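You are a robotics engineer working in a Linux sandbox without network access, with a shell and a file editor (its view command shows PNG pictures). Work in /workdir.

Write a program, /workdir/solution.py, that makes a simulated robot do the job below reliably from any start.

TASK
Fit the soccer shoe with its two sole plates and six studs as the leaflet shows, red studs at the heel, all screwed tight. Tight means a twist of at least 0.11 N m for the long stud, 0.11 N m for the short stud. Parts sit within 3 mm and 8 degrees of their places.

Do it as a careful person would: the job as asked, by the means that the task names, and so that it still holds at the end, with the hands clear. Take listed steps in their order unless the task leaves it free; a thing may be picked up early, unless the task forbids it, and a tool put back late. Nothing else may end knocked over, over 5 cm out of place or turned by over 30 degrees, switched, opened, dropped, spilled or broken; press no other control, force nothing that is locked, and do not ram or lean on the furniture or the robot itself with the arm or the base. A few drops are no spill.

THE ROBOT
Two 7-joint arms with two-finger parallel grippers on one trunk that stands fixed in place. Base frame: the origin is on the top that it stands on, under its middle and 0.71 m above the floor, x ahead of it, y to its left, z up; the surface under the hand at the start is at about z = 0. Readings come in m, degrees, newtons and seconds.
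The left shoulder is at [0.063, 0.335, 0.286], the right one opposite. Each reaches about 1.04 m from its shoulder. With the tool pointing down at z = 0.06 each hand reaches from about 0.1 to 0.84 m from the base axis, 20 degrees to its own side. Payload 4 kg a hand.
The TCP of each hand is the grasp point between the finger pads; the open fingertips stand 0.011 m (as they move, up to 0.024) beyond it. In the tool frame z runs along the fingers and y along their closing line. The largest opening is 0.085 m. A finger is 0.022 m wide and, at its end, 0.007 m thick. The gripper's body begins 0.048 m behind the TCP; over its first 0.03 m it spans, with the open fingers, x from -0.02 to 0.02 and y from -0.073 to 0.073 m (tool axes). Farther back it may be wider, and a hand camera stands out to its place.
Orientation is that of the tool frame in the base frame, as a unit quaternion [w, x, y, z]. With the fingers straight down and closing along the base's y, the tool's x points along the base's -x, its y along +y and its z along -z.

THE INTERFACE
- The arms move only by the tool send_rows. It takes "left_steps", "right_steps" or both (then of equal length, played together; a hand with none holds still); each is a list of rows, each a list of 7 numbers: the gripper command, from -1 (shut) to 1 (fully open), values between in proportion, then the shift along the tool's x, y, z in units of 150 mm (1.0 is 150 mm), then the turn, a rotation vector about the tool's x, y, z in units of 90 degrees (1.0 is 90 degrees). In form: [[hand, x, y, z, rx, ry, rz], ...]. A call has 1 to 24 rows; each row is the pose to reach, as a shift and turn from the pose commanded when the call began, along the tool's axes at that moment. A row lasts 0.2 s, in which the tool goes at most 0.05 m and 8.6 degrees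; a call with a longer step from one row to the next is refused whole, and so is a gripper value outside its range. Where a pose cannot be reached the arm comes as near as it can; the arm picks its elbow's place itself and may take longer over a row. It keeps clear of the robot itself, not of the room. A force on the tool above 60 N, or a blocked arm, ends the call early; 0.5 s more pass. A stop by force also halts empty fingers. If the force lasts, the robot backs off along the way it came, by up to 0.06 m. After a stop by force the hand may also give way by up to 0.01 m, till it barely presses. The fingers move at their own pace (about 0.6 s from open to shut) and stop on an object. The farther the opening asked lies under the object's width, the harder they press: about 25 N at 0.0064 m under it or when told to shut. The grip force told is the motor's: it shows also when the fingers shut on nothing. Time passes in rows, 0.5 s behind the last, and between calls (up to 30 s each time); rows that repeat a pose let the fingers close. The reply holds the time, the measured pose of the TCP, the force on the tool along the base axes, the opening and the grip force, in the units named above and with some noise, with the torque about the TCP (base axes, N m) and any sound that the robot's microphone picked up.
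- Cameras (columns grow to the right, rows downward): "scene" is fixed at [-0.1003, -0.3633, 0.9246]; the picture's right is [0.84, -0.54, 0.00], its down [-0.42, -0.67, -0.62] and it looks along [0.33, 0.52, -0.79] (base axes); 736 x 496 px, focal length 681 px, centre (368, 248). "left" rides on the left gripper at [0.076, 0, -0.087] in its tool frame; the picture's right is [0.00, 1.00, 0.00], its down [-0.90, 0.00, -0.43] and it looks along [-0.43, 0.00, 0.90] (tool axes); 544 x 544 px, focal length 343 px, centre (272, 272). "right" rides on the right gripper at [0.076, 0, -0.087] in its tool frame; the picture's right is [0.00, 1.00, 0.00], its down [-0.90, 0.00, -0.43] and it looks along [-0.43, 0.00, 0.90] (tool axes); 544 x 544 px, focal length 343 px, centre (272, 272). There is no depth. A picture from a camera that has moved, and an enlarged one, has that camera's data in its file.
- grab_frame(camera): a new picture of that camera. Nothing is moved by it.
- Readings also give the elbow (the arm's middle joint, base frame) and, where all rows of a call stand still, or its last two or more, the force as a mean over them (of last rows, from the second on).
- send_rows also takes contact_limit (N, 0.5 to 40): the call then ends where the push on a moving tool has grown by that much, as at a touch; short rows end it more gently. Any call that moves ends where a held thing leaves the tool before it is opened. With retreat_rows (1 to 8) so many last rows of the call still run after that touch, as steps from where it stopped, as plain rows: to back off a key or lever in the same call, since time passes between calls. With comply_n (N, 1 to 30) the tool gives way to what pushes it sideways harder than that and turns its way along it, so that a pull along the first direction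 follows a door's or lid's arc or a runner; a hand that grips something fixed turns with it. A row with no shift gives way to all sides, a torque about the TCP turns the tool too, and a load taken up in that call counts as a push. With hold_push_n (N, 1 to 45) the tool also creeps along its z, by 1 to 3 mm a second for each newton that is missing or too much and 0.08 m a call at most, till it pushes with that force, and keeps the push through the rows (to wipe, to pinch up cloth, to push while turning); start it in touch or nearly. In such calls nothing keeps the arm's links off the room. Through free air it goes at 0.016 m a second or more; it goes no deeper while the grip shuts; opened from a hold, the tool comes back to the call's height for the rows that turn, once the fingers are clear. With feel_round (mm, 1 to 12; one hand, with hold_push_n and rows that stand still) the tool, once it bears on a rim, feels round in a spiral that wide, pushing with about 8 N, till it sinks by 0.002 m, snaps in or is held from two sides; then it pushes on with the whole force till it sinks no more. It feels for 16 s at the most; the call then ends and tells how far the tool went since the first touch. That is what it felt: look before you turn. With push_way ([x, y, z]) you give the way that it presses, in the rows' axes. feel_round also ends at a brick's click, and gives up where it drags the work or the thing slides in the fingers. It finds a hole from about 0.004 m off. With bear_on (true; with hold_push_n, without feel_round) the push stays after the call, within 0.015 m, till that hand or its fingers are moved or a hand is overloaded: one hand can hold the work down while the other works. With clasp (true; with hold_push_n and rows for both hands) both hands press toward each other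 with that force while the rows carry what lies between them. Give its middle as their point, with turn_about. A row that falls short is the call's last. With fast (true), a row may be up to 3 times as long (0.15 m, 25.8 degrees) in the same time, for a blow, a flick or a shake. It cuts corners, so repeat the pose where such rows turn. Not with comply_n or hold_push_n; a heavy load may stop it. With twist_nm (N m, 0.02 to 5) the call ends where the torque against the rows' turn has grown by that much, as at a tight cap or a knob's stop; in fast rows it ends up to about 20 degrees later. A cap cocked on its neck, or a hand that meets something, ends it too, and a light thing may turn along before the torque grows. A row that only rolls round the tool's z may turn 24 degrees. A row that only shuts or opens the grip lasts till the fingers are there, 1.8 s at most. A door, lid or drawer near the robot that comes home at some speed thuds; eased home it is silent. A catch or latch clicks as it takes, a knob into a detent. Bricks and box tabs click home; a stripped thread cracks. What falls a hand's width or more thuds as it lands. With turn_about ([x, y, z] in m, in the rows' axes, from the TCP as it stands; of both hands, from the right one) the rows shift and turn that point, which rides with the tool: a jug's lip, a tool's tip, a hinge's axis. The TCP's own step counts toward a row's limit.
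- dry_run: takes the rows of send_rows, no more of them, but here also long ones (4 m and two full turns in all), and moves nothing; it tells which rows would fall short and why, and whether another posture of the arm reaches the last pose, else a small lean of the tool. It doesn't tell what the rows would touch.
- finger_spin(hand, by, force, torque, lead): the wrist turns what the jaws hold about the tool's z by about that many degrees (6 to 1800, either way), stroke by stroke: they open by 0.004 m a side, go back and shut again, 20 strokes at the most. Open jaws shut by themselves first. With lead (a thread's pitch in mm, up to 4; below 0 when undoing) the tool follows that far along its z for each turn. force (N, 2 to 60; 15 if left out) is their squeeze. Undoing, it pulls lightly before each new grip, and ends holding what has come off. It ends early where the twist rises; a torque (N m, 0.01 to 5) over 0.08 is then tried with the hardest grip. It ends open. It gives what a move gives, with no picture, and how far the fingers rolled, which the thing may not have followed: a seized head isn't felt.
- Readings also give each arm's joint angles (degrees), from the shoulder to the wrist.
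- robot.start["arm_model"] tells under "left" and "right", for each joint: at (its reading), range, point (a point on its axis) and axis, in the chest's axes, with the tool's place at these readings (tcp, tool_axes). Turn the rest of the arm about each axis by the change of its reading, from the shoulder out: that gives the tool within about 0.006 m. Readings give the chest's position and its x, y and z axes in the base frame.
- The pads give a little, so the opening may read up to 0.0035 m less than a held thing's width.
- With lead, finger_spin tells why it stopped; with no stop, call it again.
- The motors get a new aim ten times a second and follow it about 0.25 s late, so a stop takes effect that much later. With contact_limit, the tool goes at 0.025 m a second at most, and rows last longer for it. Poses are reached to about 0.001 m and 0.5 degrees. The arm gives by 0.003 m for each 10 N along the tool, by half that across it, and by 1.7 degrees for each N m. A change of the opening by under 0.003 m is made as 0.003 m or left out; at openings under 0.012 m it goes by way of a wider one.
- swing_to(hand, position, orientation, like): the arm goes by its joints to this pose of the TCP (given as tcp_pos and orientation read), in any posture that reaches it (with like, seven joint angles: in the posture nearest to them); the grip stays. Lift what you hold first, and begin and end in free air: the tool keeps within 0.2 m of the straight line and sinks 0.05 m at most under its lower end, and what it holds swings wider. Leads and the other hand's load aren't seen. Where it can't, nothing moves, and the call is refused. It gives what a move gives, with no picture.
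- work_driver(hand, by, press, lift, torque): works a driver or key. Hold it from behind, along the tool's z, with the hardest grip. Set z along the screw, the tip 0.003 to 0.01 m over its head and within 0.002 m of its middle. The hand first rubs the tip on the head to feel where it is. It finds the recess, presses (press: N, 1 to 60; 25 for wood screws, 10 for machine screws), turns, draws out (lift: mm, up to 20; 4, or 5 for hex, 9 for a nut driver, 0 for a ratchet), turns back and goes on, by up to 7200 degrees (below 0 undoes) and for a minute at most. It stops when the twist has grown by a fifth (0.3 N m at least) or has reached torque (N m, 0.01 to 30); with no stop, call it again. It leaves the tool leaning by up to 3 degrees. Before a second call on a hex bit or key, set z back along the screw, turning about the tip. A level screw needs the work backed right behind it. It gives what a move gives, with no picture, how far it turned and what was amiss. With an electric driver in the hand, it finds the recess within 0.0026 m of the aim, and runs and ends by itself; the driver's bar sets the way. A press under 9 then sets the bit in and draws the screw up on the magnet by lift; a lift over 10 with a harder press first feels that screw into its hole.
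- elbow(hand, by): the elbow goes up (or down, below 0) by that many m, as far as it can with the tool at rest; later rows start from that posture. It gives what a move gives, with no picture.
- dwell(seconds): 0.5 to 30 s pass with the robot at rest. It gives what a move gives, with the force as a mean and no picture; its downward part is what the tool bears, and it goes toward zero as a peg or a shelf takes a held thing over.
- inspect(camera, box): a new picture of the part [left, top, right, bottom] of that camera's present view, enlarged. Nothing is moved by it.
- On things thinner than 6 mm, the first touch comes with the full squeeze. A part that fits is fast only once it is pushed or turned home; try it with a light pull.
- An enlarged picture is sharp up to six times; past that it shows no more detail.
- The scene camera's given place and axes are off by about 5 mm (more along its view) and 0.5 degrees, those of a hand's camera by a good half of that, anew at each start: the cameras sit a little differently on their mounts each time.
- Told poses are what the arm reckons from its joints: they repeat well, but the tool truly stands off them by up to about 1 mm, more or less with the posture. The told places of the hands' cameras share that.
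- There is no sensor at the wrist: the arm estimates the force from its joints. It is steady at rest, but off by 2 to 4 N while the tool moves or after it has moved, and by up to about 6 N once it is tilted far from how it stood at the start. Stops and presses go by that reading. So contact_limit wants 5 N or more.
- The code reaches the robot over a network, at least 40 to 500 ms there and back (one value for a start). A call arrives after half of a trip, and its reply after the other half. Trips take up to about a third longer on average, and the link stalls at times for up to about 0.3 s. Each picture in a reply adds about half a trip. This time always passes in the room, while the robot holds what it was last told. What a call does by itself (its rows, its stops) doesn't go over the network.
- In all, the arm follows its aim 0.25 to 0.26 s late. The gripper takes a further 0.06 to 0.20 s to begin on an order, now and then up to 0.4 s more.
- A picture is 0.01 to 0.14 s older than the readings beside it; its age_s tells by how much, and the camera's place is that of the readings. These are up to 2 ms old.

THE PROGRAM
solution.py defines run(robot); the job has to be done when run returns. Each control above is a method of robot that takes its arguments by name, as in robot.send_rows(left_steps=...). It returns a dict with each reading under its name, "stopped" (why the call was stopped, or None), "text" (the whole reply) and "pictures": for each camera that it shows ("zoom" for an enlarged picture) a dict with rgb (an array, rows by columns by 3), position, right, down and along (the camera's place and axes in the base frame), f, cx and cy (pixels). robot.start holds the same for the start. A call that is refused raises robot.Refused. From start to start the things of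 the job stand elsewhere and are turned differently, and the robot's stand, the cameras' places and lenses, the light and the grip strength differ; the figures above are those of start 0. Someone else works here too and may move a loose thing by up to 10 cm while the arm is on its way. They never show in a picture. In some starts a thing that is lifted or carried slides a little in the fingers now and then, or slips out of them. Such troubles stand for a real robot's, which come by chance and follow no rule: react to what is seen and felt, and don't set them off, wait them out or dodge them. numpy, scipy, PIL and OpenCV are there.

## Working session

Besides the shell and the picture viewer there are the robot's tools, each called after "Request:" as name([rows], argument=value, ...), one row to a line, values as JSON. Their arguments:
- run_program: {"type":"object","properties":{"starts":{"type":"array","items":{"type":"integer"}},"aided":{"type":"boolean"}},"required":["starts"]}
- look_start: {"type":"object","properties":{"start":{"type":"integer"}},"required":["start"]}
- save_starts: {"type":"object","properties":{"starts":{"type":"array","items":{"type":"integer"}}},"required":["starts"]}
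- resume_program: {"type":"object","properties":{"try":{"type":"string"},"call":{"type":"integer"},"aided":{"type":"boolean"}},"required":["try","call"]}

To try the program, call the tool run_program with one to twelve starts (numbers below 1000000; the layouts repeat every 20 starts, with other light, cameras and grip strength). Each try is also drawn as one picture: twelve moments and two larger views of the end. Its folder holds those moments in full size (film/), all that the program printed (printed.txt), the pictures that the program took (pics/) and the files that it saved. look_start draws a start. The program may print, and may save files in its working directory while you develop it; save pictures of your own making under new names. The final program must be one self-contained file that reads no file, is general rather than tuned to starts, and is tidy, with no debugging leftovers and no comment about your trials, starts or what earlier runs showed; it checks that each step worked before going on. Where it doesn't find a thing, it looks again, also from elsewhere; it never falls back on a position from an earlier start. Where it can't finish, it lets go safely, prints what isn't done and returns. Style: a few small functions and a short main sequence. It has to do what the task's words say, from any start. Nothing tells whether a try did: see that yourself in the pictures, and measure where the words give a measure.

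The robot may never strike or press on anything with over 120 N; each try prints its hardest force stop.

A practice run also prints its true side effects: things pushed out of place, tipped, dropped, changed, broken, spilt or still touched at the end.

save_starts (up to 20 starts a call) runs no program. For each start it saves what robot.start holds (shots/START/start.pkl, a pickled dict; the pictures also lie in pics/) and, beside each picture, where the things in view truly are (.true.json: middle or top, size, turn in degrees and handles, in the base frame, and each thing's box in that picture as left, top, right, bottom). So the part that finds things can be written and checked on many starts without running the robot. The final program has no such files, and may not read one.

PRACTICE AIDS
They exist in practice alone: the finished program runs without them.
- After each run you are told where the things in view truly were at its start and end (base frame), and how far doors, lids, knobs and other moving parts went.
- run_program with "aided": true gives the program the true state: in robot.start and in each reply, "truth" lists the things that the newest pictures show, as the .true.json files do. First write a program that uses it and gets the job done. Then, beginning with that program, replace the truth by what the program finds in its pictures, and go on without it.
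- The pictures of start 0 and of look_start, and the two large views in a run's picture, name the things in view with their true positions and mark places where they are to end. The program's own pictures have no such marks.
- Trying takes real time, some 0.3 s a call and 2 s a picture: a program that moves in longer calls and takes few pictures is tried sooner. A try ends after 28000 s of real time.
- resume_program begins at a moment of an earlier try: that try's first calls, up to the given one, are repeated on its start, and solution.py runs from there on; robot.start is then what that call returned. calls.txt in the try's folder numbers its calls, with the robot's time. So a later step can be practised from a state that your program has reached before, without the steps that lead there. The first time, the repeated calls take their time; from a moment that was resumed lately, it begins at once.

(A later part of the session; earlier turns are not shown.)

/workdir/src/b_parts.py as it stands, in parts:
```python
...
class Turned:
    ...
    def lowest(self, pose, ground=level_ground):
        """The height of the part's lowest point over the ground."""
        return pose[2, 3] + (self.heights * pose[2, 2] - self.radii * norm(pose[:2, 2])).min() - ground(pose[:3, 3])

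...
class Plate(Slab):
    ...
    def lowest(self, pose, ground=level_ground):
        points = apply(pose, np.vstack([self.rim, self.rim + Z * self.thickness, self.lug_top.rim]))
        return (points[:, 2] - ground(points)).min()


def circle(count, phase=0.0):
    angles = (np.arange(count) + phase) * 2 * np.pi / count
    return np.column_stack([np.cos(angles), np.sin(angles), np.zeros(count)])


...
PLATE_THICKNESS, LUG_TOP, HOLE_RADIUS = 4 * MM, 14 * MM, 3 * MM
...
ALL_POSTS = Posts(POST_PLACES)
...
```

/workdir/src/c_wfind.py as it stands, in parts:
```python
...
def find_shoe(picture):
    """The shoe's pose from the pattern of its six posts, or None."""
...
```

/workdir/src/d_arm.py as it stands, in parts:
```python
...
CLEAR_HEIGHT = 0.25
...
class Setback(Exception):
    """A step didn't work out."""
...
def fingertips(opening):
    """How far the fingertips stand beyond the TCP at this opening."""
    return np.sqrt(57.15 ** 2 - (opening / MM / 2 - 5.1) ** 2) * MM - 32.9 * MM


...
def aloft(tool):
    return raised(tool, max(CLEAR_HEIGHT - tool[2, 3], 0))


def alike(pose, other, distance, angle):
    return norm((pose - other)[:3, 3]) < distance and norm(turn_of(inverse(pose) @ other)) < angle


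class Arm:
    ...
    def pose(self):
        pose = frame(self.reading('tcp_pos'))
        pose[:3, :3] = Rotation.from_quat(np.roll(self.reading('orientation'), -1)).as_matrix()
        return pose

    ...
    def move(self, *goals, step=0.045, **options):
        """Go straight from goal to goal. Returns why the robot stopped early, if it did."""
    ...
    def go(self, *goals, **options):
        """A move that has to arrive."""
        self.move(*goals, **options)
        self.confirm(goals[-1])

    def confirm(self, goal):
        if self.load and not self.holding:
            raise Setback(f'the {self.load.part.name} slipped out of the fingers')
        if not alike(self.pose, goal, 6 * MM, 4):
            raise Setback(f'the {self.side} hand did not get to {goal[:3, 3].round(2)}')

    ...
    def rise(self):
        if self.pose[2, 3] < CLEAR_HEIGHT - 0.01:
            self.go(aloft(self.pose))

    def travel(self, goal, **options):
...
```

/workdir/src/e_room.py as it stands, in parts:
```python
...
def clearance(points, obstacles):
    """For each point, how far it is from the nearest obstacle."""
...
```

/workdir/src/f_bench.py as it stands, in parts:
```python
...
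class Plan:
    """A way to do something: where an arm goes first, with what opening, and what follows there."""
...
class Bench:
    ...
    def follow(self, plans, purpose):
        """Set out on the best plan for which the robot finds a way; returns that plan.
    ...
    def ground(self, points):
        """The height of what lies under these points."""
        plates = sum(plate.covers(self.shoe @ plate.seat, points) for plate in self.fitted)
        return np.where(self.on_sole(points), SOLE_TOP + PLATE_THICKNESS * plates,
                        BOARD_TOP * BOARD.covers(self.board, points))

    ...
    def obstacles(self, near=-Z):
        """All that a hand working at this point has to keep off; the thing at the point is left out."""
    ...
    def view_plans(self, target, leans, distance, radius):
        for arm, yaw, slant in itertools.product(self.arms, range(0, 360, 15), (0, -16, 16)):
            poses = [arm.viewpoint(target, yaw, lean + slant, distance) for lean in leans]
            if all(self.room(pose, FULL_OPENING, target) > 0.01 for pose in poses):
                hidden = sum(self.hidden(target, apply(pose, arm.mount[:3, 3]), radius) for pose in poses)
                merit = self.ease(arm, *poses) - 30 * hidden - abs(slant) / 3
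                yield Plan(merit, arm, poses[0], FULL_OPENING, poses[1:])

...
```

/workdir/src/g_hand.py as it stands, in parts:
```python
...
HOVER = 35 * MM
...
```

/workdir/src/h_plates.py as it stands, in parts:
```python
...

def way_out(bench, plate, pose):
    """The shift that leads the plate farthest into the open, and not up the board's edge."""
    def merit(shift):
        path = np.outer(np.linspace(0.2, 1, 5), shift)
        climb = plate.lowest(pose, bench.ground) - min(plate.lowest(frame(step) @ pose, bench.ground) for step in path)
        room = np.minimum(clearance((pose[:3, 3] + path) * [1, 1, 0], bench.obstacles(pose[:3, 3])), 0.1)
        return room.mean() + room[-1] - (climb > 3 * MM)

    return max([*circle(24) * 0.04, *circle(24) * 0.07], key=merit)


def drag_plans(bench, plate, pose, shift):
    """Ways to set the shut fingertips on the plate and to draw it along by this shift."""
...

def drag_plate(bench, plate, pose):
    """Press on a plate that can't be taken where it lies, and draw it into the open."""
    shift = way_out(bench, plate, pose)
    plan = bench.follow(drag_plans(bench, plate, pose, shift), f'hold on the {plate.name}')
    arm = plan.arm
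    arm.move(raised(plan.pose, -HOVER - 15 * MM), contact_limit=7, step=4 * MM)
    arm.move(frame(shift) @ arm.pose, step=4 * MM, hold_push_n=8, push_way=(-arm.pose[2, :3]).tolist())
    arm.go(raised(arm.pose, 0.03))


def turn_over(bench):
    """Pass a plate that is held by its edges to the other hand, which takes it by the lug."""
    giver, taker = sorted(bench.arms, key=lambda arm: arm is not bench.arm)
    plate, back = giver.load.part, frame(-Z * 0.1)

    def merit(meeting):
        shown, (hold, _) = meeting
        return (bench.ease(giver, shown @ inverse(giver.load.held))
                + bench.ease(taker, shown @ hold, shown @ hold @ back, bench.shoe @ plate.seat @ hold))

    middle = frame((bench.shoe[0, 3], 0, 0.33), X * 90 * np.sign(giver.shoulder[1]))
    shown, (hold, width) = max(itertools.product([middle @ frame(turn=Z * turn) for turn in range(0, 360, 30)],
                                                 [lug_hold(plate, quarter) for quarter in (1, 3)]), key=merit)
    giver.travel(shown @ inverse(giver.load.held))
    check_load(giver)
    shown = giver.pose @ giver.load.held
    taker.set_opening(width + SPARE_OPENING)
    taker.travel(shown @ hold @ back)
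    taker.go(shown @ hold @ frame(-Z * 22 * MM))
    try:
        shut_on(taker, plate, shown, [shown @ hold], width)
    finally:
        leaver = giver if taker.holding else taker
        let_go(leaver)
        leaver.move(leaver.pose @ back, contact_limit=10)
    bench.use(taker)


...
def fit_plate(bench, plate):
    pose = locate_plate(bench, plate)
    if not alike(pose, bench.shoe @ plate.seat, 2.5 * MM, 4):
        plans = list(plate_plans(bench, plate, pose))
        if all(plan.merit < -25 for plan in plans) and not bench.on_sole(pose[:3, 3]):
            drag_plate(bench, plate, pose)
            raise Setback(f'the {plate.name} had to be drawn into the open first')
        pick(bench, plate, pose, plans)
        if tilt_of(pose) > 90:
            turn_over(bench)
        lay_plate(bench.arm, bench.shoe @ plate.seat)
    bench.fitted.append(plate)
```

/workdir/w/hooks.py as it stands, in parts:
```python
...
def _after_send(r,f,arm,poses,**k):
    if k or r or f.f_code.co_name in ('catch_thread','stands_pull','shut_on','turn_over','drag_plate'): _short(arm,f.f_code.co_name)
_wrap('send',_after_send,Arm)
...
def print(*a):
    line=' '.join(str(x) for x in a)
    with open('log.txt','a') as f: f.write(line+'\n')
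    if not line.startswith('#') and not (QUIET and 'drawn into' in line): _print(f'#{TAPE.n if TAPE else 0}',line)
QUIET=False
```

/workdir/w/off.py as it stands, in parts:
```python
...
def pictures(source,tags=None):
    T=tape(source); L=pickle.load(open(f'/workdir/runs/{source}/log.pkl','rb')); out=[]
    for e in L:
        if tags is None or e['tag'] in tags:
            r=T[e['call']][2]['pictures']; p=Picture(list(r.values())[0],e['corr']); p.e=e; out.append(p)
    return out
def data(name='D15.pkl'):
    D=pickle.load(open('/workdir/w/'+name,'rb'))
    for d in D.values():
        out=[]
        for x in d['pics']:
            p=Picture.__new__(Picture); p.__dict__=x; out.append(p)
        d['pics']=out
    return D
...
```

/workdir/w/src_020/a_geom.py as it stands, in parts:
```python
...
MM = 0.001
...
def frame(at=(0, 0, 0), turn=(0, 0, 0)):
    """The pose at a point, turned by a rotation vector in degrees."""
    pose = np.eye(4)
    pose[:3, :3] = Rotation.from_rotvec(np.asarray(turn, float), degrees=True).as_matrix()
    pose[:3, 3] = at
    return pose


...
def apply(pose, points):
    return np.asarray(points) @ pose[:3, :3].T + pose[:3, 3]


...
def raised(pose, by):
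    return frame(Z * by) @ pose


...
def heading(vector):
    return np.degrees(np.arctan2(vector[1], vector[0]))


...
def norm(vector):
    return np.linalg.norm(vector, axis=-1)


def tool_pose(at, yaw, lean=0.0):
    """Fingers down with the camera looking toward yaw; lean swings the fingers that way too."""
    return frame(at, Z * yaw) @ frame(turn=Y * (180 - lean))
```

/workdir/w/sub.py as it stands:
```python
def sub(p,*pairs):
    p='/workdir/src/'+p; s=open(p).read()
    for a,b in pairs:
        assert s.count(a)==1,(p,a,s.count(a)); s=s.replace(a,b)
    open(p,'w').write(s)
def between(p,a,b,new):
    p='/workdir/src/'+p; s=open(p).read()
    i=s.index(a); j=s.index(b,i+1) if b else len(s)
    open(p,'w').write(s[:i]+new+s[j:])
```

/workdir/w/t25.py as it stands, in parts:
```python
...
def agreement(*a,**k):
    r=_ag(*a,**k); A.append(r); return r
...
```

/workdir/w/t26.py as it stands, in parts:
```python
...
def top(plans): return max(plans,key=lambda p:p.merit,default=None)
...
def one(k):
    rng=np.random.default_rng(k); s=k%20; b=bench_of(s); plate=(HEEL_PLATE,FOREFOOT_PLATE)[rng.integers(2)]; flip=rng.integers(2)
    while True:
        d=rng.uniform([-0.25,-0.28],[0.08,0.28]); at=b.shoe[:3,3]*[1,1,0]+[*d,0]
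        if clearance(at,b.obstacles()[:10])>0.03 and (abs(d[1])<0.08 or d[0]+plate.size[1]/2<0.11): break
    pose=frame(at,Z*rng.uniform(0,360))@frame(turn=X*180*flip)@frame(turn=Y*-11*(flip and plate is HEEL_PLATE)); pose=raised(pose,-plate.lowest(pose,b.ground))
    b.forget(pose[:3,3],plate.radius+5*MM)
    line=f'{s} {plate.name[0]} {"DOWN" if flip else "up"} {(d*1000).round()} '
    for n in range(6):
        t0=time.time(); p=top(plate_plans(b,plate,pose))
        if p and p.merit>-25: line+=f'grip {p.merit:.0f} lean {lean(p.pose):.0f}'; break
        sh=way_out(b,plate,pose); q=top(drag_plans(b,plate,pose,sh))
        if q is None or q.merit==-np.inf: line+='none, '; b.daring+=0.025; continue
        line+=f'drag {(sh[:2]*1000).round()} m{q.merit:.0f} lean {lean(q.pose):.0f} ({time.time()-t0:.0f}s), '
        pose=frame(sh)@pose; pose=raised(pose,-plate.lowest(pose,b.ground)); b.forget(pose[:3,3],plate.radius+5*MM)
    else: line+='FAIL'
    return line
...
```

```bash
cd /workdir && cat > /tmp/e.py <<'E'
import sys; sys.path.insert(0,'/workdir/w')
from sub import *
between('h_plates.py','def way_out(','def turn_over','''def openness(bench, plate, pose, shift):
    """How far into the open this shift leads the plate; it can't go up the board's edge."""
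    path = np.outer(np.linspace(0.2, 1, 5), shift)
    climb = plate.lowest(pose, bench.ground) - min(plate.lowest(frame(step) @ pose, bench.ground) for step in path)
    room = np.minimum(clearance((pose[:3, 3] + path) * [1, 1, 0], bench.obstacles(pose[:3, 3])), 0.1)
    return room.mean() + room[-1] - (climb > 3 * MM)


def strokes(bench, plate, pose):
    """Strokes that push the plate from behind or draw it along under the fingertips: merit, start and shift."""
    middle, rim = pose[:3, 3], apply(pose, plate.rim) - pose[:3, 3]
    for way, length in itertools.product(circle(16), (0.04, 0.07)):
        gain = openness(bench, plate, pose, way * length) - openness(bench, plate, pose, np.zeros(3))
        if gain > 5 * MM:
            behind, shift = middle + way * ((rim @ way).min() - 0.02), way * (length + 0.012)
            behind[2] = bench.ground(np.linspace(behind, behind + shift, 9)).max() + 1.5 * MM
            yield gain / (4 * MM) - 6, middle - Z * 5 * MM, way * length
            if behind[2] < (middle + rim[(rim @ way).argmin()])[2] + PLATE_THICKNESS * pose[2, 2].clip(0) - MM:
                yield gain / (4 * MM), behind, shift


def shove_plans(bench, plate, pose):
    for (merit, start, shift), yaw, lean in itertools.product(strokes(bench, plate, pose), range(0, 360, 30),
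                                                              range(-45, 31, 15)):
        tool = tool_pose(start, yaw, lean) @ frame(-X * np.sign(lean) * 11 * MM - Z * fingertips(0))
        room = min(bench.room(frame(shift * share) @ tool, 0, pose[:3, 3]) for share in (0, 0.5, 1))
        for arm in bench.arms if room > 2 * MM else ():
            again = sum(alike(tool, other, 0.02, 180) for other in arm.tried)
            ease = bench.ease(arm, tool, frame(shift) @ tool) + min(room, 0.01) / MM - abs(lean) / 10
            yield Plan(merit + ease - 15 * again, arm, raised(tool, HOVER), 0, shift)


def shove_plate(bench, plate, pose):
    """Get a plate that can't be taken where it lies into the open, with the fingers shut."""
    plan = bench.follow(shove_plans(bench, plate, pose), f'way to shift the {plate.name}')
    arm, start = plan.arm, raised(plan.pose, -HOVER)
    arm.tried.append(start)
    if arm.move(start, contact_limit=7, step=3 * MM):
        arm.move(frame(plan.then) @ arm.pose, step=4 * MM, hold_push_n=8, push_way=(-arm.pose[2, :3]).tolist())
    else:
        arm.move(frame(plan.then) @ start, contact_limit=10)
    arm.move(frame(Z * 0.03 - plan.then / 15) @ arm.pose)


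''')
sub('h_plates.py',('drag_plate(bench, plate, pose)','shove_plate(bench, plate, pose)'),('had to be drawn into','had to be shifted into'))
sub('d_arm.py',('''        if self.pose[2, 3] < CLEAR_HEIGHT - 0.01:
            self.go(aloft(self.pose))
''','''        """Straight up to the clear height; at the end of its reach the arm also draws in."""
        for share in (0, 0.1):
            if self.pose[2, 3] < CLEAR_HEIGHT - 0.015:
                self.move(frame((self.shoulder - self.pose[:3, 3]) * [share, share, 0]) @ aloft(self.pose))
                self.confirm(self.pose)
        self.confirm(raised(aloft(self.pose), -0.015) if self.pose[2, 3] < CLEAR_HEIGHT - 0.015 else self.pose)
'''))
sub('d_arm.py',('''        self.confirm(raised(aloft(self.pose), -0.015) if self.pose[2, 3] < CLEAR_HEIGHT - 0.015 else self.pose)
''','''        if self.pose[2, 3] < CLEAR_HEIGHT - 0.015:
            raise Setback(f'the {self.side} hand did not get up')
'''))
sub('f_bench.py',('(0, -16, 16)):','(0, -16, 16, 30)):'),('lean + slant, distance)','min(lean + slant, 21), distance)'))
E
python /tmp/e.py; sed -i "s/'drag_plate'/'shove_plate'/; s/drawn into/shifted into/" w/hooks.py; cd w; python - <<'E'
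s=open('t26.py').read()
s=s.replace("sh=way_out(b,plate,pose); q=top(drag_plans(b,plate,pose,sh))","q=top(shove_plans(b,plate,pose)); sh=q and q.then")
s=s.replace("line+=f'drag {","line+=f'{\"drag\" if norm((q.pose-pose)[:2,3])<0.03 else \"push\"} {")
s=s.replace("if clearance(at,b.obstacles()[:10])>0.03 and","if 0.03<clearance(at,b.obstacles()[:10])<0.06 and")
s=s.replace("    for n in range(6):","    v=top(b.view_plans(apply(pose,Z*.008),(-31,3),0.35,0.03)); line+=f'view {v and round(v.merit)} '\n    for n in range(6):")
open('t26.py','w').write(s)
E
OMP_NUM_THREADS=1 python t26.py 0 50; cat > /tmp/q.py <<'E'
import sys; sys.path.insert(0,'/workdir/w')
from off import *
for src in ('024_start8','020_start4','024_start4'):
    for p in pictures(src,['check_sole']):
        s=find_shoe(p); print(src,p.e['call'],None if s is None else ((s[:3,3]*1000).round(1),round(heading(s[:3,0]),1),round(agreement(ALL_POSTS,s,[p]),2)))
E
python /tmp/q.py
```

```text
0 f DOWN [ 59. 177.] view 1 none, drag [-27.  65.] m21 lean 15 (2s), grip 9 lean 0
1 h DOWN [-115.   28.] view 0 drag [ 0. 70.] m6 lean 0 (0s), grip 8 lean 1
2 f up [-116.    9.] view 1 grip 10 lean 6
3 f up [-107.  -12.] view 1 grip 8 lean 12
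4 f DOWN [-93. -39.] view -1 drag [-49. -49.] m9 lean 30 (1s), grip 7 lean 0
5 f DOWN [-87.  99.] view -9 grip -3 lean 12
6 h DOWN [ 73. 183.] view 1 none, drag [-27.  65.] m16 lean 0 (2s), grip 8 lean -1
7 f DOWN [ -96. -110.] view 0 push [ -0. -82.] m17 lean 30 (3s), grip 13 lean 0
8 f up [ -92. -145.] view 1 grip 10 lean 6
9 h DOWN [-106.   -8.] view 1 grip 7 lean 13
10 f DOWN [-181.  184.] view -9 push [ -0. -52.] m12 lean 30 (1s), none, none, none, none, none, FAIL
11 h up [-207.  251.] view -8 grip 2 lean 18
12 f up [  62. -174.] view 1 drag [-28. -28.] m-5 lean -45 (1s), grip 8 lean 12
13 f DOWN [ 32. 174.] view -4 drag [-27.  65.] m23 lean 30 (3s), grip 6 lean -12
14 h DOWN [-229.   82.] view -1 push [ 0. 52.] m15 lean 15 (2s), grip 10 lean 11
15 f DOWN [-221.   69.] view -2 drag [27. 65.] m23 lean 15 (3s), grip 9 lean 0
16 f DOWN [  15. -177.] view -2 none, drag [ -0. -70.] m15 lean 30 (4s), grip 14 lean 0
17 f DOWN [-238.   38.] view -1 grip 7 lean 12
18 f up [-210. -104.] view -1 grip 8 lean 6
19 f up [-106.  -51.] view 1 grip 7 lean 18
0 f up [-102.   78.] view -1 grip 7 lean 6
1 h DOWN [-181.  198.] view -8 none, none, none, none, none, none, FAIL
2 f up [-233.  -13.] view 1 grip 8 lean -12
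3 h DOWN [-95. -47.] view 1 grip -2 lean -23
4 h up [-116.   42.] view -1 grip 8 lean 0
5 f up [-186.  275.] view -8 grip 2 lean 18
6 f up [-194.   30.] view -2 grip 8 lean 6
7 h DOWN [-143.  241.] view -8 drag [49. 49.] m16 lean 30 (3s), grip 9 lean -17
8 f DOWN [ 20. 177.] view -3 drag [ 0. 70.] m20 lean -45 (3s), grip 12 lean 0
9 f up [-243.  -59.] view -5 grip 6 lean -6
10 h up [  41. -193.] view -1 grip 7 lean 18
11 f DOWN [-94.  99.] view 1 grip 6 lean 18
12 f up [-28. 185.] view -3 grip -7 lean 12
13 f up [ -71. -167.] view -2 grip 7 lean 12
14 h up [-244.   87.] view -1 grip 5 lean 12
15 h up [ 50. 174.] view -1 none, drag [ 0. 70.] m14 lean 30 (3s), grip 7 lean 6
16 h up [-117.  102.] view 0 grip 6 lean 0
17 h DOWN [ 78. 150.] view 1 none, drag [ 0. 70.] m11 lean 30 (2s), grip 9 lean 1
18 h up [-237.  188.] view None grip 2 lean 18
19 f DOWN [  11. -195.] view -1 grip 11 lean 12
0 f DOWN [-108.  -78.] view 1 drag [-28. -28.] m12 lean 15 (1s), grip 6 lean 0
1 f DOWN [ 23. 195.] view -2 grip 2 lean 12
2 h DOWN [-101.  -72.] view 1 grip 2 lean 13
3 f DOWN [ 64. 189.] view 1 drag [-28.  28.] m-1 lean -45 (1s), grip 5 lean 0
4 f up [  33. -189.] view 1 grip -1 lean 6
5 f DOWN [-76. 148.] view 0 grip -3 lean 18
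6 f DOWN [-85. 165.] view 0 grip -5 lean 12
7 h DOWN [-191.  140.] view -11 grip 5 lean 11
8 h up [-76. 152.] view 0 grip 6 lean 6
9 h up [-237.  197.] view None drag [ -0. -70.] m24 lean 30 (3s), grip 7 lean 0
024_start8 66 (array([340.7,   0.2, 155.6]), np.float64(-90.0), 0.95)
024_start8 93 None
024_start8 119 (array([341.2,   0.1, 157.2]), np.float64(-89.9), 0.93)
024_start8 181 None
020_start4 91 None
020_start4 115 None
020_start4 138 None
020_start4 160 None
020_start4 189 None
020_start4 230 None
020_start4 264 None
024_start4 65 (array([342.4, 100.5, 155.4]), np.float64(-90.2), 0.94)
024_start4 115 None
024_start4 142 (array([342.1, 100.7, 155.4]), np.float64(-90.2), 0.94)
024_start4 160 (array([342.3, 100.5, 155.6]), np.float64(-90.2), 0.93)
024_start4 180 (array([342.2, 100.4, 154.6]), np.float64(-90.1), 0.95)
024_start4 200 (array([342.1,  99.9, 156.3]), np.float64(-90.2), 0.93)
024_start4 220 (array([341.8, 100. , 155.2]), np.float64(-89.9), 0.94)
024_start4 229 (array([341.9,  99.9, 155.8]), np.float64(-90.3), 0.95)
024_start4 247 (array([341.6,  99.9, 156.4]), np.float64(-90.2), 0.93)
024_start4 265 (array([342. ,  99.7, 155. ]), np.float64(-90.1), 0.94)
024_start4 283 (array([341.8,  99.1, 155. ]), np.float64(-90.3), 0.93)
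024_start4 301 (array([341.8,  99.3, 155.3]), np.float64(-90.2), 0.93)
024_start4 319 (array([341.5,  99.1, 156. ]), np.float64(-90.2), 0.93)
024_start4 328 (array([341.9,  99. , 155.4]), np.float64(-90.2), 0.93)
```

```bash
cd /workdir; ls; wc -l src/*.py; cat src/a_geom.py src/b_parts.py
```

```text
__pycache__
pics
runs
shots
solution.py
src
start0
w
   73 src/a_geom.py
  129 src/b_parts.py
  168 src/c_vision.py
   96 src/c_wfind.py
   68 src/c_xstud.py
  220 src/d_arm.py
   60 src/e_room.py
  194 src/f_bench.py
  167 src/g_hand.py
  162 src/h_plates.py
  164 src/i_studs.py
   45 src/z_main.py
 1546 total
"""Fit the soccer shoe with its two sole plates and six studs, in the leaflet's order.

Everything is found with the hand cameras, by laying outlines of the known parts over the edges
in the pictures. Poses are 4 x 4 matrices in the base frame; lengths are in m, angles in degrees.
"""
import contextlib
import copy
import functools
import itertools
from dataclasses import dataclass

import cv2
import numpy as np
from scipy.ndimage import map_coordinates, maximum_filter
from scipy.optimize import least_squares
from scipy.signal import fftconvolve
from scipy.spatial.transform import Rotation

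MM = 0.001
X, Y, Z = np.eye(3)


# ---------------------------------------------------------------- poses

def frame(at=(0, 0, 0), turn=(0, 0, 0)):
    """The pose at a point, turned by a rotation vector in degrees."""
    pose = np.eye(4)
    pose[:3, :3] = Rotation.from_rotvec(np.asarray(turn, float), degrees=True).as_matrix()
    pose[:3, 3] = at
    return pose


def inverse(pose):
    return np.linalg.inv(pose)


def apply(pose, points):
    return np.asarray(points) @ pose[:3, :3].T + pose[:3, 3]


def turn_of(pose):
    return Rotation.from_matrix(pose[:3, :3]).as_rotvec(degrees=True)


def raised(pose, by):
    return frame(Z * by) @ pose


def turned(pose, point, turn):
    """The pose turned about a point, by a rotation vector along the base's axes."""
    return frame(point, turn) @ frame(-np.asarray(point)) @ pose


def heading(vector):
    return np.degrees(np.arctan2(vector[1], vector[0]))


def tilt_of(pose):
    return np.degrees(np.arccos(np.clip(pose[2, 2], -1, 1)))


def wrap(angle):
    return (angle + 180) % 360 - 180


def norm(vector):
    return np.linalg.norm(vector, axis=-1)


def tool_pose(at, yaw, lean=0.0):
    """Fingers down with the camera looking toward yaw; lean swings the fingers that way too."""
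    return frame(at, Z * yaw) @ frame(turn=Y * (180 - lean))


# ---------------------------------------------------------------- the parts

def level_ground(points):
    return np.zeros(np.shape(points)[:-1])


class Turned:
    """A turned part, given by its rings (radius, height, whether the ring shows as an edge)."""

    def __init__(self, rings, bore=0.0):
        self.radii, self.heights = np.array(rings, float)[:, :2].T * MM
        self.sharp = [ring[2] for ring in rings]
        self.bore = bore * MM
        sides = np.column_stack([np.diff(self.heights), -np.diff(self.radii)])
        self.normals = np.vstack([[0, -1], sides / norm(sides)[:, None], [0, 1]])

    def lowest(self, pose, ground=level_ground):
        """The height of the part's lowest point over the ground."""
        return pose[2, 3] + (self.heights * pose[2, 2] - self.radii * norm(pose[:2, 2])).min() - ground(pose[:3, 3])

    def outline(self, eye):
        """Points and tangents of the edges that show from the eye, all in the part's frame."""
        spacing = self.radii.max() / 8
        points, tangents = [], []
        rings = [(r, h, self.normals[i:i + 2], sharp)
                 for i, (r, h, sharp) in enumerate(zip(self.radii, self.heights, self.sharp))]
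        if self.bore:
            rings.append((self.bore, self.heights[0], self.normals[[0, 0]], True))
        for radius, height, normals, sharp in rings:
            out = circle(int(2 * np.pi * radius / spacing))
            facing = np.outer(out @ eye - radius, normals[:, 0]) + (eye[2] - height) * normals[:, 1] > 0
            out = out[facing.any(1) if sharp else facing.sum(1) == 1]
            points.append(out * radius + Z * height)
            tangents.append(np.cross(Z, out))
        for i, (across, up) in enumerate(self.normals[1:-1]):
            cosine = (self.radii[i] + up / across * (self.heights[i] - eye[2])) / (norm(eye[:2]) + 1e-9)
            for side in (-1, 1) if abs(cosine) < 1 else ():
                angle = np.arctan2(eye[1], eye[0]) + side * np.arccos(cosine)
                ends = np.outer(self.radii[i:i + 2], [np.cos(angle), np.sin(angle), 0])
                ends[:, 2] = self.heights[i:i + 2]
                line = ends[1] - ends[0]
                seen = norm(np.cross(line, eye)) / norm(eye)
                shares = (np.arange(round(seen / spacing)) + 0.5) * spacing / max(seen, spacing)
                points.append(ends[0] + np.outer(shares, line))
                tangents.append(np.tile(line / norm(line), (len(shares), 1)))
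        return np.vstack(points), np.vstack(tangents)


class Stud(Turned):
    """A stud with a threaded bore; its origin lies on the axis, in the middle of the twelve-sided waist."""

    def __init__(self, name, rings):
        super().__init__(rings, bore=3.2)
        self.name, self.handle, self.radius = name, np.zeros(3), 14 * MM


class Posts:
    """Threaded posts of the sole, in the shoe's frame: x toward the toe, z up from the sole."""

    def __init__(self, places):
        self.places = places

    def outline(self, eye):
        each = [POST.outline(eye - place) for place in self.places]
        return (np.vstack([points + place for (points, _), place in zip(each, self.places)]),
                np.vstack([tangents for _, tangents in each]))


class Slab:
    """A flat part with round corners and holes, in its own frame: z up from its underside."""

    def __init__(self, size, thickness, corner, holes=()):
        self.size, self.thickness, corner = np.array(size) * MM, thickness, corner * MM
        out = circle(48 if corner else 0, 0.5)
        rims, outward = [np.sign(out) * [*(self.size / 2 - corner), 0] + out * corner], [out]
        for axis, sign in itertools.product((0, 1), (-1, 1)):
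            way, along = np.eye(3)[axis] * sign, np.eye(3)[1 - axis]
            steps = np.linspace(-1, 1, 20 + size[1 - axis] // 20) * (self.size[1 - axis] / 2 - corner)
            rims.append(way * self.size[axis] / 2 + np.outer(steps, along))
            outward.append(np.tile(way, (len(steps), 1)))
        for hole in holes:
            rims.append(np.array([*hole, 0]) * MM + circle(20) * HOLE_RADIUS)
            outward.append(-circle(20))
        self.rim, self.outward = np.vstack(rims), np.vstack(outward)

    def covers(self, pose, points):
        """Which of these points lie over or just beside the slab."""
        return (np.abs(apply(inverse(pose), points)[..., :2]) < self.size / 2 + 2.5 * MM).all(-1)

    def outline(self, eye):
        """Where the slab's colour ends: a wall that faces the eye ends at its lower edge."""
        hidden = ((eye - self.rim) * self.outward).sum(1) < 0
        upper = hidden == (eye[2] > 0)
        return self.rim + np.outer(upper, Z * self.thickness), np.cross(Z, self.outward)


class Plate(Slab):
    """An orange sole plate with a lug to hold it by; its x points toward the toe."""

    def __init__(self, name, size, holes, lug, lug_size, seat):
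        super().__init__(size, PLATE_THICKNESS, 14, holes)
        self.name, self.handle, self.lug_size = name, X * lug * MM, np.array(lug_size) * MM
        self.seat, self.radius = frame(X * seat * MM), norm(self.rim).max()
        self.lug_top = Slab([side - 4 for side in lug_size], 0, 0)
        self.lug_top.rim += self.handle + Z * LUG_TOP

    def lowest(self, pose, ground=level_ground):
        points = apply(pose, np.vstack([self.rim, self.rim + Z * self.thickness, self.lug_top.rim]))
        return (points[:, 2] - ground(points)).min()


def circle(count, phase=0.0):
    angles = (np.arange(count) + phase) * 2 * np.pi / count
    return np.column_stack([np.cos(angles), np.sin(angles), np.zeros(count)])


BOARD_TOP, SOLE_TOP = 6 * MM, 156 * MM
PLATE_THICKNESS, LUG_TOP, HOLE_RADIUS = 4 * MM, 14 * MM, 3 * MM
BOARD = Slab((560, 250), BOARD_TOP, 0)
POST = Turned([(2.5, 0, True), (2.5, 8.5, False), (1.5, 10, True)])
POST_END = Turned([(2.5, 4, True), (2.5, 8.5, False), (1.5, 10, True)])
POST_PLACES = np.array([(x, y * side, 0) for x, y in ((-112, 20), (4, 24), (64, 31)) for side in (-1, 1)]) * MM
ALL_POSTS = Posts(POST_PLACES)
HEEL_PLATE = Plate('heel plate', (70, 62), [(-14, -20), (-14, 20)], 24, (14, 22), -98)
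FOREFOOT_PLATE = Plate('forefoot plate', (92, 84), [(-30, -24), (-30, 24), (30, -31), (30, 31)], 0, (22, 14), 34)
RED_STUD = Stud('red stud', [(8.8, -5, True), (8.8, 5, False), (6.1, 11.6, False), (3.9, 14, True)])
GREY_STUD = Stud('grey stud', [(8.8, -5, True), (8.8, 5, True), (3.9, 9, True)])
STUD_WIDTH = 17.6 * MM
```

```bash
cd /workdir; cat src/c_vision.py src/c_wfind.py
```

```text
# ---------------------------------------------------------------- pictures

BENCH = (0.0, 0.55, -0.5, 0.55)


class Picture:
    """A picture with its camera; correction is the true camera in the frame of the told one."""

    def __init__(self, data, correction):
        self.rgb = np.asarray(data['rgb'], np.float32)
        self.told = np.eye(4)
        self.told[:3] = np.column_stack([data[key] for key in ('right', 'down', 'along', 'position')])
        self.focal, self.centre = float(data['f']), np.array([data['cx'], data['cy']], float) - 0.5
        self.camera = self.told @ correction
        self.fields = {}

    @property
    def eye(self):
        return self.camera[:3, 3]

    def shifted(self, by):
        """The same picture, as if its camera had stood a little to the side."""
        other = copy.copy(self)
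        other.camera = frame(by) @ self.camera
        return other

    def project(self, points, camera=None):
        seen = apply(inverse(self.camera if camera is None else camera), points)
        return seen[..., :2] / np.maximum(seen[..., 2:], 1e-3) * self.focal + self.centre

    def on_level(self, pixels, height):
        """Where the rays through these pixels meet the level at this height."""
        flat = (np.asarray(pixels, float) - self.centre) / self.focal
        rays = flat @ self.camera[:3, :2].T + self.camera[:3, 2]
        return self.eye + rays * (height - self.eye[2]) / rays[..., 2:]

    def level_map(self, image, height, step):
        """An image of this picture laid flat on the bench at this height: the map and its points."""
        grid = np.mgrid[BENCH[0]:BENCH[1]:step, BENCH[2]:BENCH[3]:step, height:height + 1]
        points = np.moveaxis(grid[..., 0], 0, -1)
        pixels = self.project(points).astype(np.float32)
        return cv2.remap(image, pixels, None, cv2.INTER_LINEAR, borderValue=0), points

    def pixel_size(self, point):
        return apply(inverse(self.camera), point)[2] / self.focal

    def orangeness(self):
        soft = cv2.GaussianBlur(self.rgb, (0, 0), 0.8) + 6
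        return np.log(soft[..., 0] / soft[..., 1])

    def edges(self, orange=False):
        """Edges as complex numbers: the strength 0 to 1 whatever the light, the angle doubled."""
        if orange not in self.fields:
            layers = self.orangeness()[..., None] if orange else np.log(self.rgb + 12)
            layers = cv2.GaussianBlur(layers, (0, 0), 1.0).reshape(layers.shape)
            down, across = np.gradient(layers, axis=(0, 1))
            energy = (across ** 2 + down ** 2).sum(2)
            level = energy + cv2.GaussianBlur(energy, (0, 0), 3) + 4 * np.median(energy) + 1e-7
            self.fields[orange] = (((across + 1j * down) ** 2).sum(2) / level).astype(np.complex64)
        return self.fields[orange]

    def drawn(self, part, pose):
        """The part's outline in this picture: its points, their pixels and their unit normals."""
        points, tangents = part.outline(apply(inverse(pose), self.eye))
        pixels = self.project(apply(pose, points))
        step = self.project(apply(pose, points + tangents * 1e-4)) - pixels
        normals = step[:, ::-1] * [-1, 1] / (norm(step)[:, None] + 1e-12)
        return points, pixels, normals

    def support(self, part, pixels, normals):
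        """How well an edge with these normals runs through these pixels, from -1 to 1."""
        field = self.edges(isinstance(part, Plate))
        found = map_coordinates(field, np.moveaxis(pixels[..., ::-1], -1, 0), order=1)
        return (found * (normals[..., 0] - 1j * normals[..., 1]) ** 2).real

    def scores(self, part, pose, places, blur):
        """The outline's support summed up, for the part moved to each of these nearby places."""
        _, pixels, normals = self.drawn(part, pose)
        shifts = self.project(places) - self.project(pose[:3, 3])
        reach = int(np.abs(shifts).max()) + 2
        field = np.pad(self.edges(isinstance(part, Plate)), reach)
        total = np.zeros((2 * reach + 1, 2 * reach + 1), np.complex64)
        weights = ((normals[:, 0] - 1j * normals[:, 1]) ** 2).astype(np.complex64)
        for (u, v), weight in zip(np.rint(pixels).astype(int), weights):
            if 0 <= u < self.rgb.shape[1] and 0 <= v < self.rgb.shape[0]:
                total += weight * field[v:v + 2 * reach + 1, u:u + 2 * reach + 1]
        total = cv2.GaussianBlur(np.ascontiguousarray(total.real), (0, 0), blur / self.pixel_size(pose[:3, 3]))
        return map_coordinates(total, np.moveaxis(shifts[..., ::-1] + reach, -1, 0), order=1)


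def edge_matches(picture, part, pose, reach):
    """For each outline point the best edge within reach: point, edge pixel, normal and strength."""
    points, pixels, normals = picture.drawn(part, pose)
    span = max(reach / picture.pixel_size(apply(pose, points.mean(0))), 1.5)
    steps = np.linspace(-span, span, 2 * int(2 * span) + 1)
    line = pixels[:, None] + steps[:, None] * normals[:, None]
    support = picture.support(part, line, normals[:, None])
    best = np.clip((support * (1 - 0.4 * (steps / span) ** 2)).argmax(1), 1, len(steps) - 2)
    before, at, after = (support[np.arange(len(best)), best + k] for k in (-1, 0, 1))
    between = np.clip((before - after) / (2 * np.minimum(before - 2 * at + after, -1e-6)), -1, 1)
    offsets = steps[best] + between * (steps[1] - steps[0])
    good = at > 0.25
    return points[good], (pixels + offsets[:, None] * normals)[good], normals[good], at[good]


def track(part, pose, pictures, slack, reach=1.5 * MM, pivot=None):
    """Pull a part's pose onto the edges; slack is its play along (mm) and about its own or the pivot's axes."""
    start, values = pose, np.zeros(6)
    pivot = pose if pivot is None else pivot

    def placed(values):
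        return pivot @ frame(values[:3] * slack[:3] * MM, values[3:] * slack[3:]) @ inverse(pivot) @ start

    def misfit(values, matches, scale):
        now, errors = placed(values), [values]
        for picture, (points, pixels, normals, strength) in zip(pictures, matches):
            off = ((picture.project(apply(now, points)) - pixels) * normals).sum(1)
            off *= picture.pixel_size(start[:3, 3]) / scale
            errors.append(strength * np.sign(off) * np.sqrt(np.log1p(off ** 2)))
        return np.concatenate(errors)

    for share in (1, 0.7, 0.45, 0.3):
        matches = [edge_matches(picture, part, pose, reach * share) for picture in pictures]
        values = least_squares(misfit, values, args=(matches, max(reach * share / 3, 0.15 * MM)), max_nfev=8).x
        pose = placed(values)
    return pose


def search(part, pose, pictures, radius, axes=(X, Y), step=0.4 * MM):
    """The part shifted along these axes to where its outline has most support, and that support."""
    steps = np.arange(-radius, radius + step / 2, step)
    places = pose[:3, 3] + np.array(list(itertools.product(steps, repeat=len(axes)))) @ np.array(axes)
    scores = sum(picture.scores(part, pose, places, step) for picture in pictures)
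    return frame(places[scores.argmax()] - pose[:3, 3]) @ pose, scores.max()


def agreement(part, pose, pictures, reach=0.3 * MM):
    """The share of the part's outline that lies on edges in the pictures."""
    found = sum(len(edge_matches(picture, part, pose, reach)[0]) for picture in pictures)
    return found / sum(len(picture.drawn(part, pose)[0]) for picture in pictures)


def evidence(part, pose, pictures):
    """How much speaks for this pose: the edges on its outline, less the outline that has none."""
    return sum(edge_matches(picture, part, pose, 0.3 * MM)[3].sum() - 0.2 * len(picture.drawn(part, pose)[0])
               for picture in pictures)


def reconcile(part, pose, pictures, radius, slack):
    """Fit a part to pictures from several postures; each camera is shifted until it agrees on the place."""
    views = [picture.shifted((pose - search(part, pose, [picture], radius)[0])[:3, 3]) for picture in pictures]
    for reach in (part.radius / 10, 0.8 * MM):
        pose = track(part, pose, views, slack, reach)
        views = [view.shifted((pose - track(part, pose, [view], (0.5, 0.5, 0.5, 0.01, 0.01, 0.01), reach))[:3, 3])
                 for view in views]
    return pose, views


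def settle(part, pose, pictures, views, ground):
    """The reconciled pose, moved to where the lines of sight meet and set on the ground if that is near."""
    sights = [pose[:3, 3] - view.eye for view in views]
    across = [np.eye(3) - np.outer(sight, sight) / (sight @ sight) for sight in sights]
    at = np.linalg.solve(sum(across), sum(way @ picture.eye for way, picture in zip(across, pictures)))
    gap = part.lowest(frame(at - pose[:3, 3]) @ pose, ground)
    if abs(gap) < 4.5 * MM:
        at -= sum(sights) * gap / sum(sights)[2]
    return frame(at - pose[:3, 3]) @ pose

# ---------------------------------------------------------------- finding the parts

def bright_spots(picture):
    """Places at the posts' height where the picture shows something small and bright on dark."""
    grey = np.log(picture.rgb.mean(2) + 12)
    flat, points = picture.level_map(grey, SOLE_TOP + 5 * MM, MM)
    around = cv2.medianBlur(np.uint8(flat * 40), 21) / 40
    excess = cv2.GaussianBlur(flat - around, (0, 0), 2)
    rough = cv2.filter2D(np.abs(flat - around), -1, ring_kernel(8, 11))
    strength = excess - 2 * rough
    peaks = np.argwhere((strength == maximum_filter(strength, 11)) & (strength > 0.08))
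    peaks = peaks[np.argsort(-strength[tuple(peaks.T)])[:40]]
    return points[tuple(peaks.T)]


def ring_kernel(inner, outer):
    distance = np.hypot(*np.mgrid[-int(outer):int(outer) + 1, -int(outer):int(outer) + 1])
    kernel = (distance >= inner) & (distance <= outer)
    return kernel / kernel.sum()


def find_shoe(picture):
    """The shoe's pose from the pattern of its six posts, or None."""
    spots = bright_spots(picture) @ [1, 1j, 0]
    pattern = POST_PLACES @ [1, 1j, 0]
    best, pose = 2.5 * MM, None
    for (i, j), (a, b) in itertools.product(((0, 5), (1, 4)), itertools.permutations(spots, 2)):
        turn = (b - a) / (pattern[j] - pattern[i])
        if abs(abs(turn) - 1) < 0.07:
            origin = a - turn * pattern[i]
            misses = np.sort(np.abs((origin + turn * pattern)[:, None] - spots).min(1))
            miss = np.minimum(misses, 5 * MM)[2:].mean()
            if miss < best:
                best, pose = miss, frame([origin.real, origin.imag, SOLE_TOP], Z * np.angle(turn, deg=True))
    if pose is None:
        return None
    pose = track(ALL_POSTS, pose, [picture], (3, 3, 6, 0.5, 0.5, 2), 4 * MM)
    pose = track(ALL_POSTS, pose, [picture], (3, 3, 6, 0.5, 0.5, 2), 1.5 * MM)
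    return pose if agreement(ALL_POSTS, pose, [picture]) > 0.45 else None


def solve_camera(pictures, poses):
    """The camera's correction and the one shoe pose that explain the posts in all these views."""
    marks = POST_PLACES + Z * 5 * MM
    seen = [picture.project(apply(pose, marks)) for picture, pose in zip(pictures, poses)]

    def placed(values):
        return (frame(values[:3] * 4 * MM, values[3:6] * 0.3),
                frame([*(poses[0][:2, 3] + values[6:8] * 20 * MM), SOLE_TOP + values[8] * MM],
                      Z * (heading(poses[0][:3, 0]) + values[9] * 5)))

    def misfit(values):
        correction, shoe = placed(values)
        return np.concatenate([values] + [
            (picture.project(apply(shoe, marks), picture.told @ correction) - pixels).ravel()
            * picture.pixel_size(shoe[:3, 3]) / (0.3 * MM) for picture, pixels in zip(pictures, seen)])

    return placed(least_squares(misfit, np.zeros(10), loss='soft_l1').x)


def spot_plate(plate, picture, height, wanted):
    """The rough pose of a plate that lies at about this height at a wanted place, or None."""
    flat, points = picture.level_map(picture.orangeness(), height + PLATE_THICKNESS, MM)
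    guesses = []
    for level in np.arange(0.25, 1.5, 0.08):
        contours, _ = cv2.findContours(np.uint8(flat > level), cv2.RETR_LIST, cv2.CHAIN_APPROX_SIMPLE)
        for contour in contours:
            (column, row), sides, angle = cv2.minAreaRect(contour)
            excess = np.sort(sides)[::-1] * MM - plate.size
            at = points[int(row), int(column)] - Z * PLATE_THICKNESS if excess.min() > -22 * MM else None
            if (at is not None and abs(excess[0]) < 10 * MM and wanted(at)
                    and all(norm(at - known) > 3 * MM for known, _ in guesses)):
                guesses.append((at, -angle))
    fits = []
    for (at, angle), quarter, tilt in itertools.product(guesses, range(4), (0.1, 8)):
        pose = search(plate, frame(at, Z * (angle + 90 * quarter)), [picture], 12 * MM, step=0.8 * MM)[0]
        pose = track(plate, pose, [picture], (2, 2, 5, tilt, tilt, 3), 3 * MM)
        fits.append((agreement(plate, pose, [picture]) - tilt / 100, pose))
    share, pose = max(fits, key=lambda fit: fit[0], default=(0, None))
    return pose if share > 0.6 else None


def find_plate(plate, guess, pictures, ground):
    """The pose of a plate near this guess, however it is tilted and whichever side is up, or None."""
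    level = frame(guess[:3, 3], Z * heading(guess[:3, 0]))
    fits = [reconcile(plate, turned(level, level[:3, 3], turn), pictures, 12 * MM, (1, 1, 6, 6, 6, 3))
            for turn in (np.zeros(3), *circle(6) * 15, *circle(8) * 30)]
    pose, views = max(fits, key=lambda fit: evidence(plate, *fit))
    if agreement(plate, pose, views) < 0.65:
        return None
    if tilt_of(pose) < 3:
        pose = frame(pose[:3, 3], Z * heading(pose[:3, 0]))
    if all(agreement(plate.lug_top, pose, [view], MM) < 0.5 for view in views):
        pose = pose @ frame(Z * PLATE_THICKNESS, X * 180)
    return settle(plate, pose, pictures, views, ground)
```

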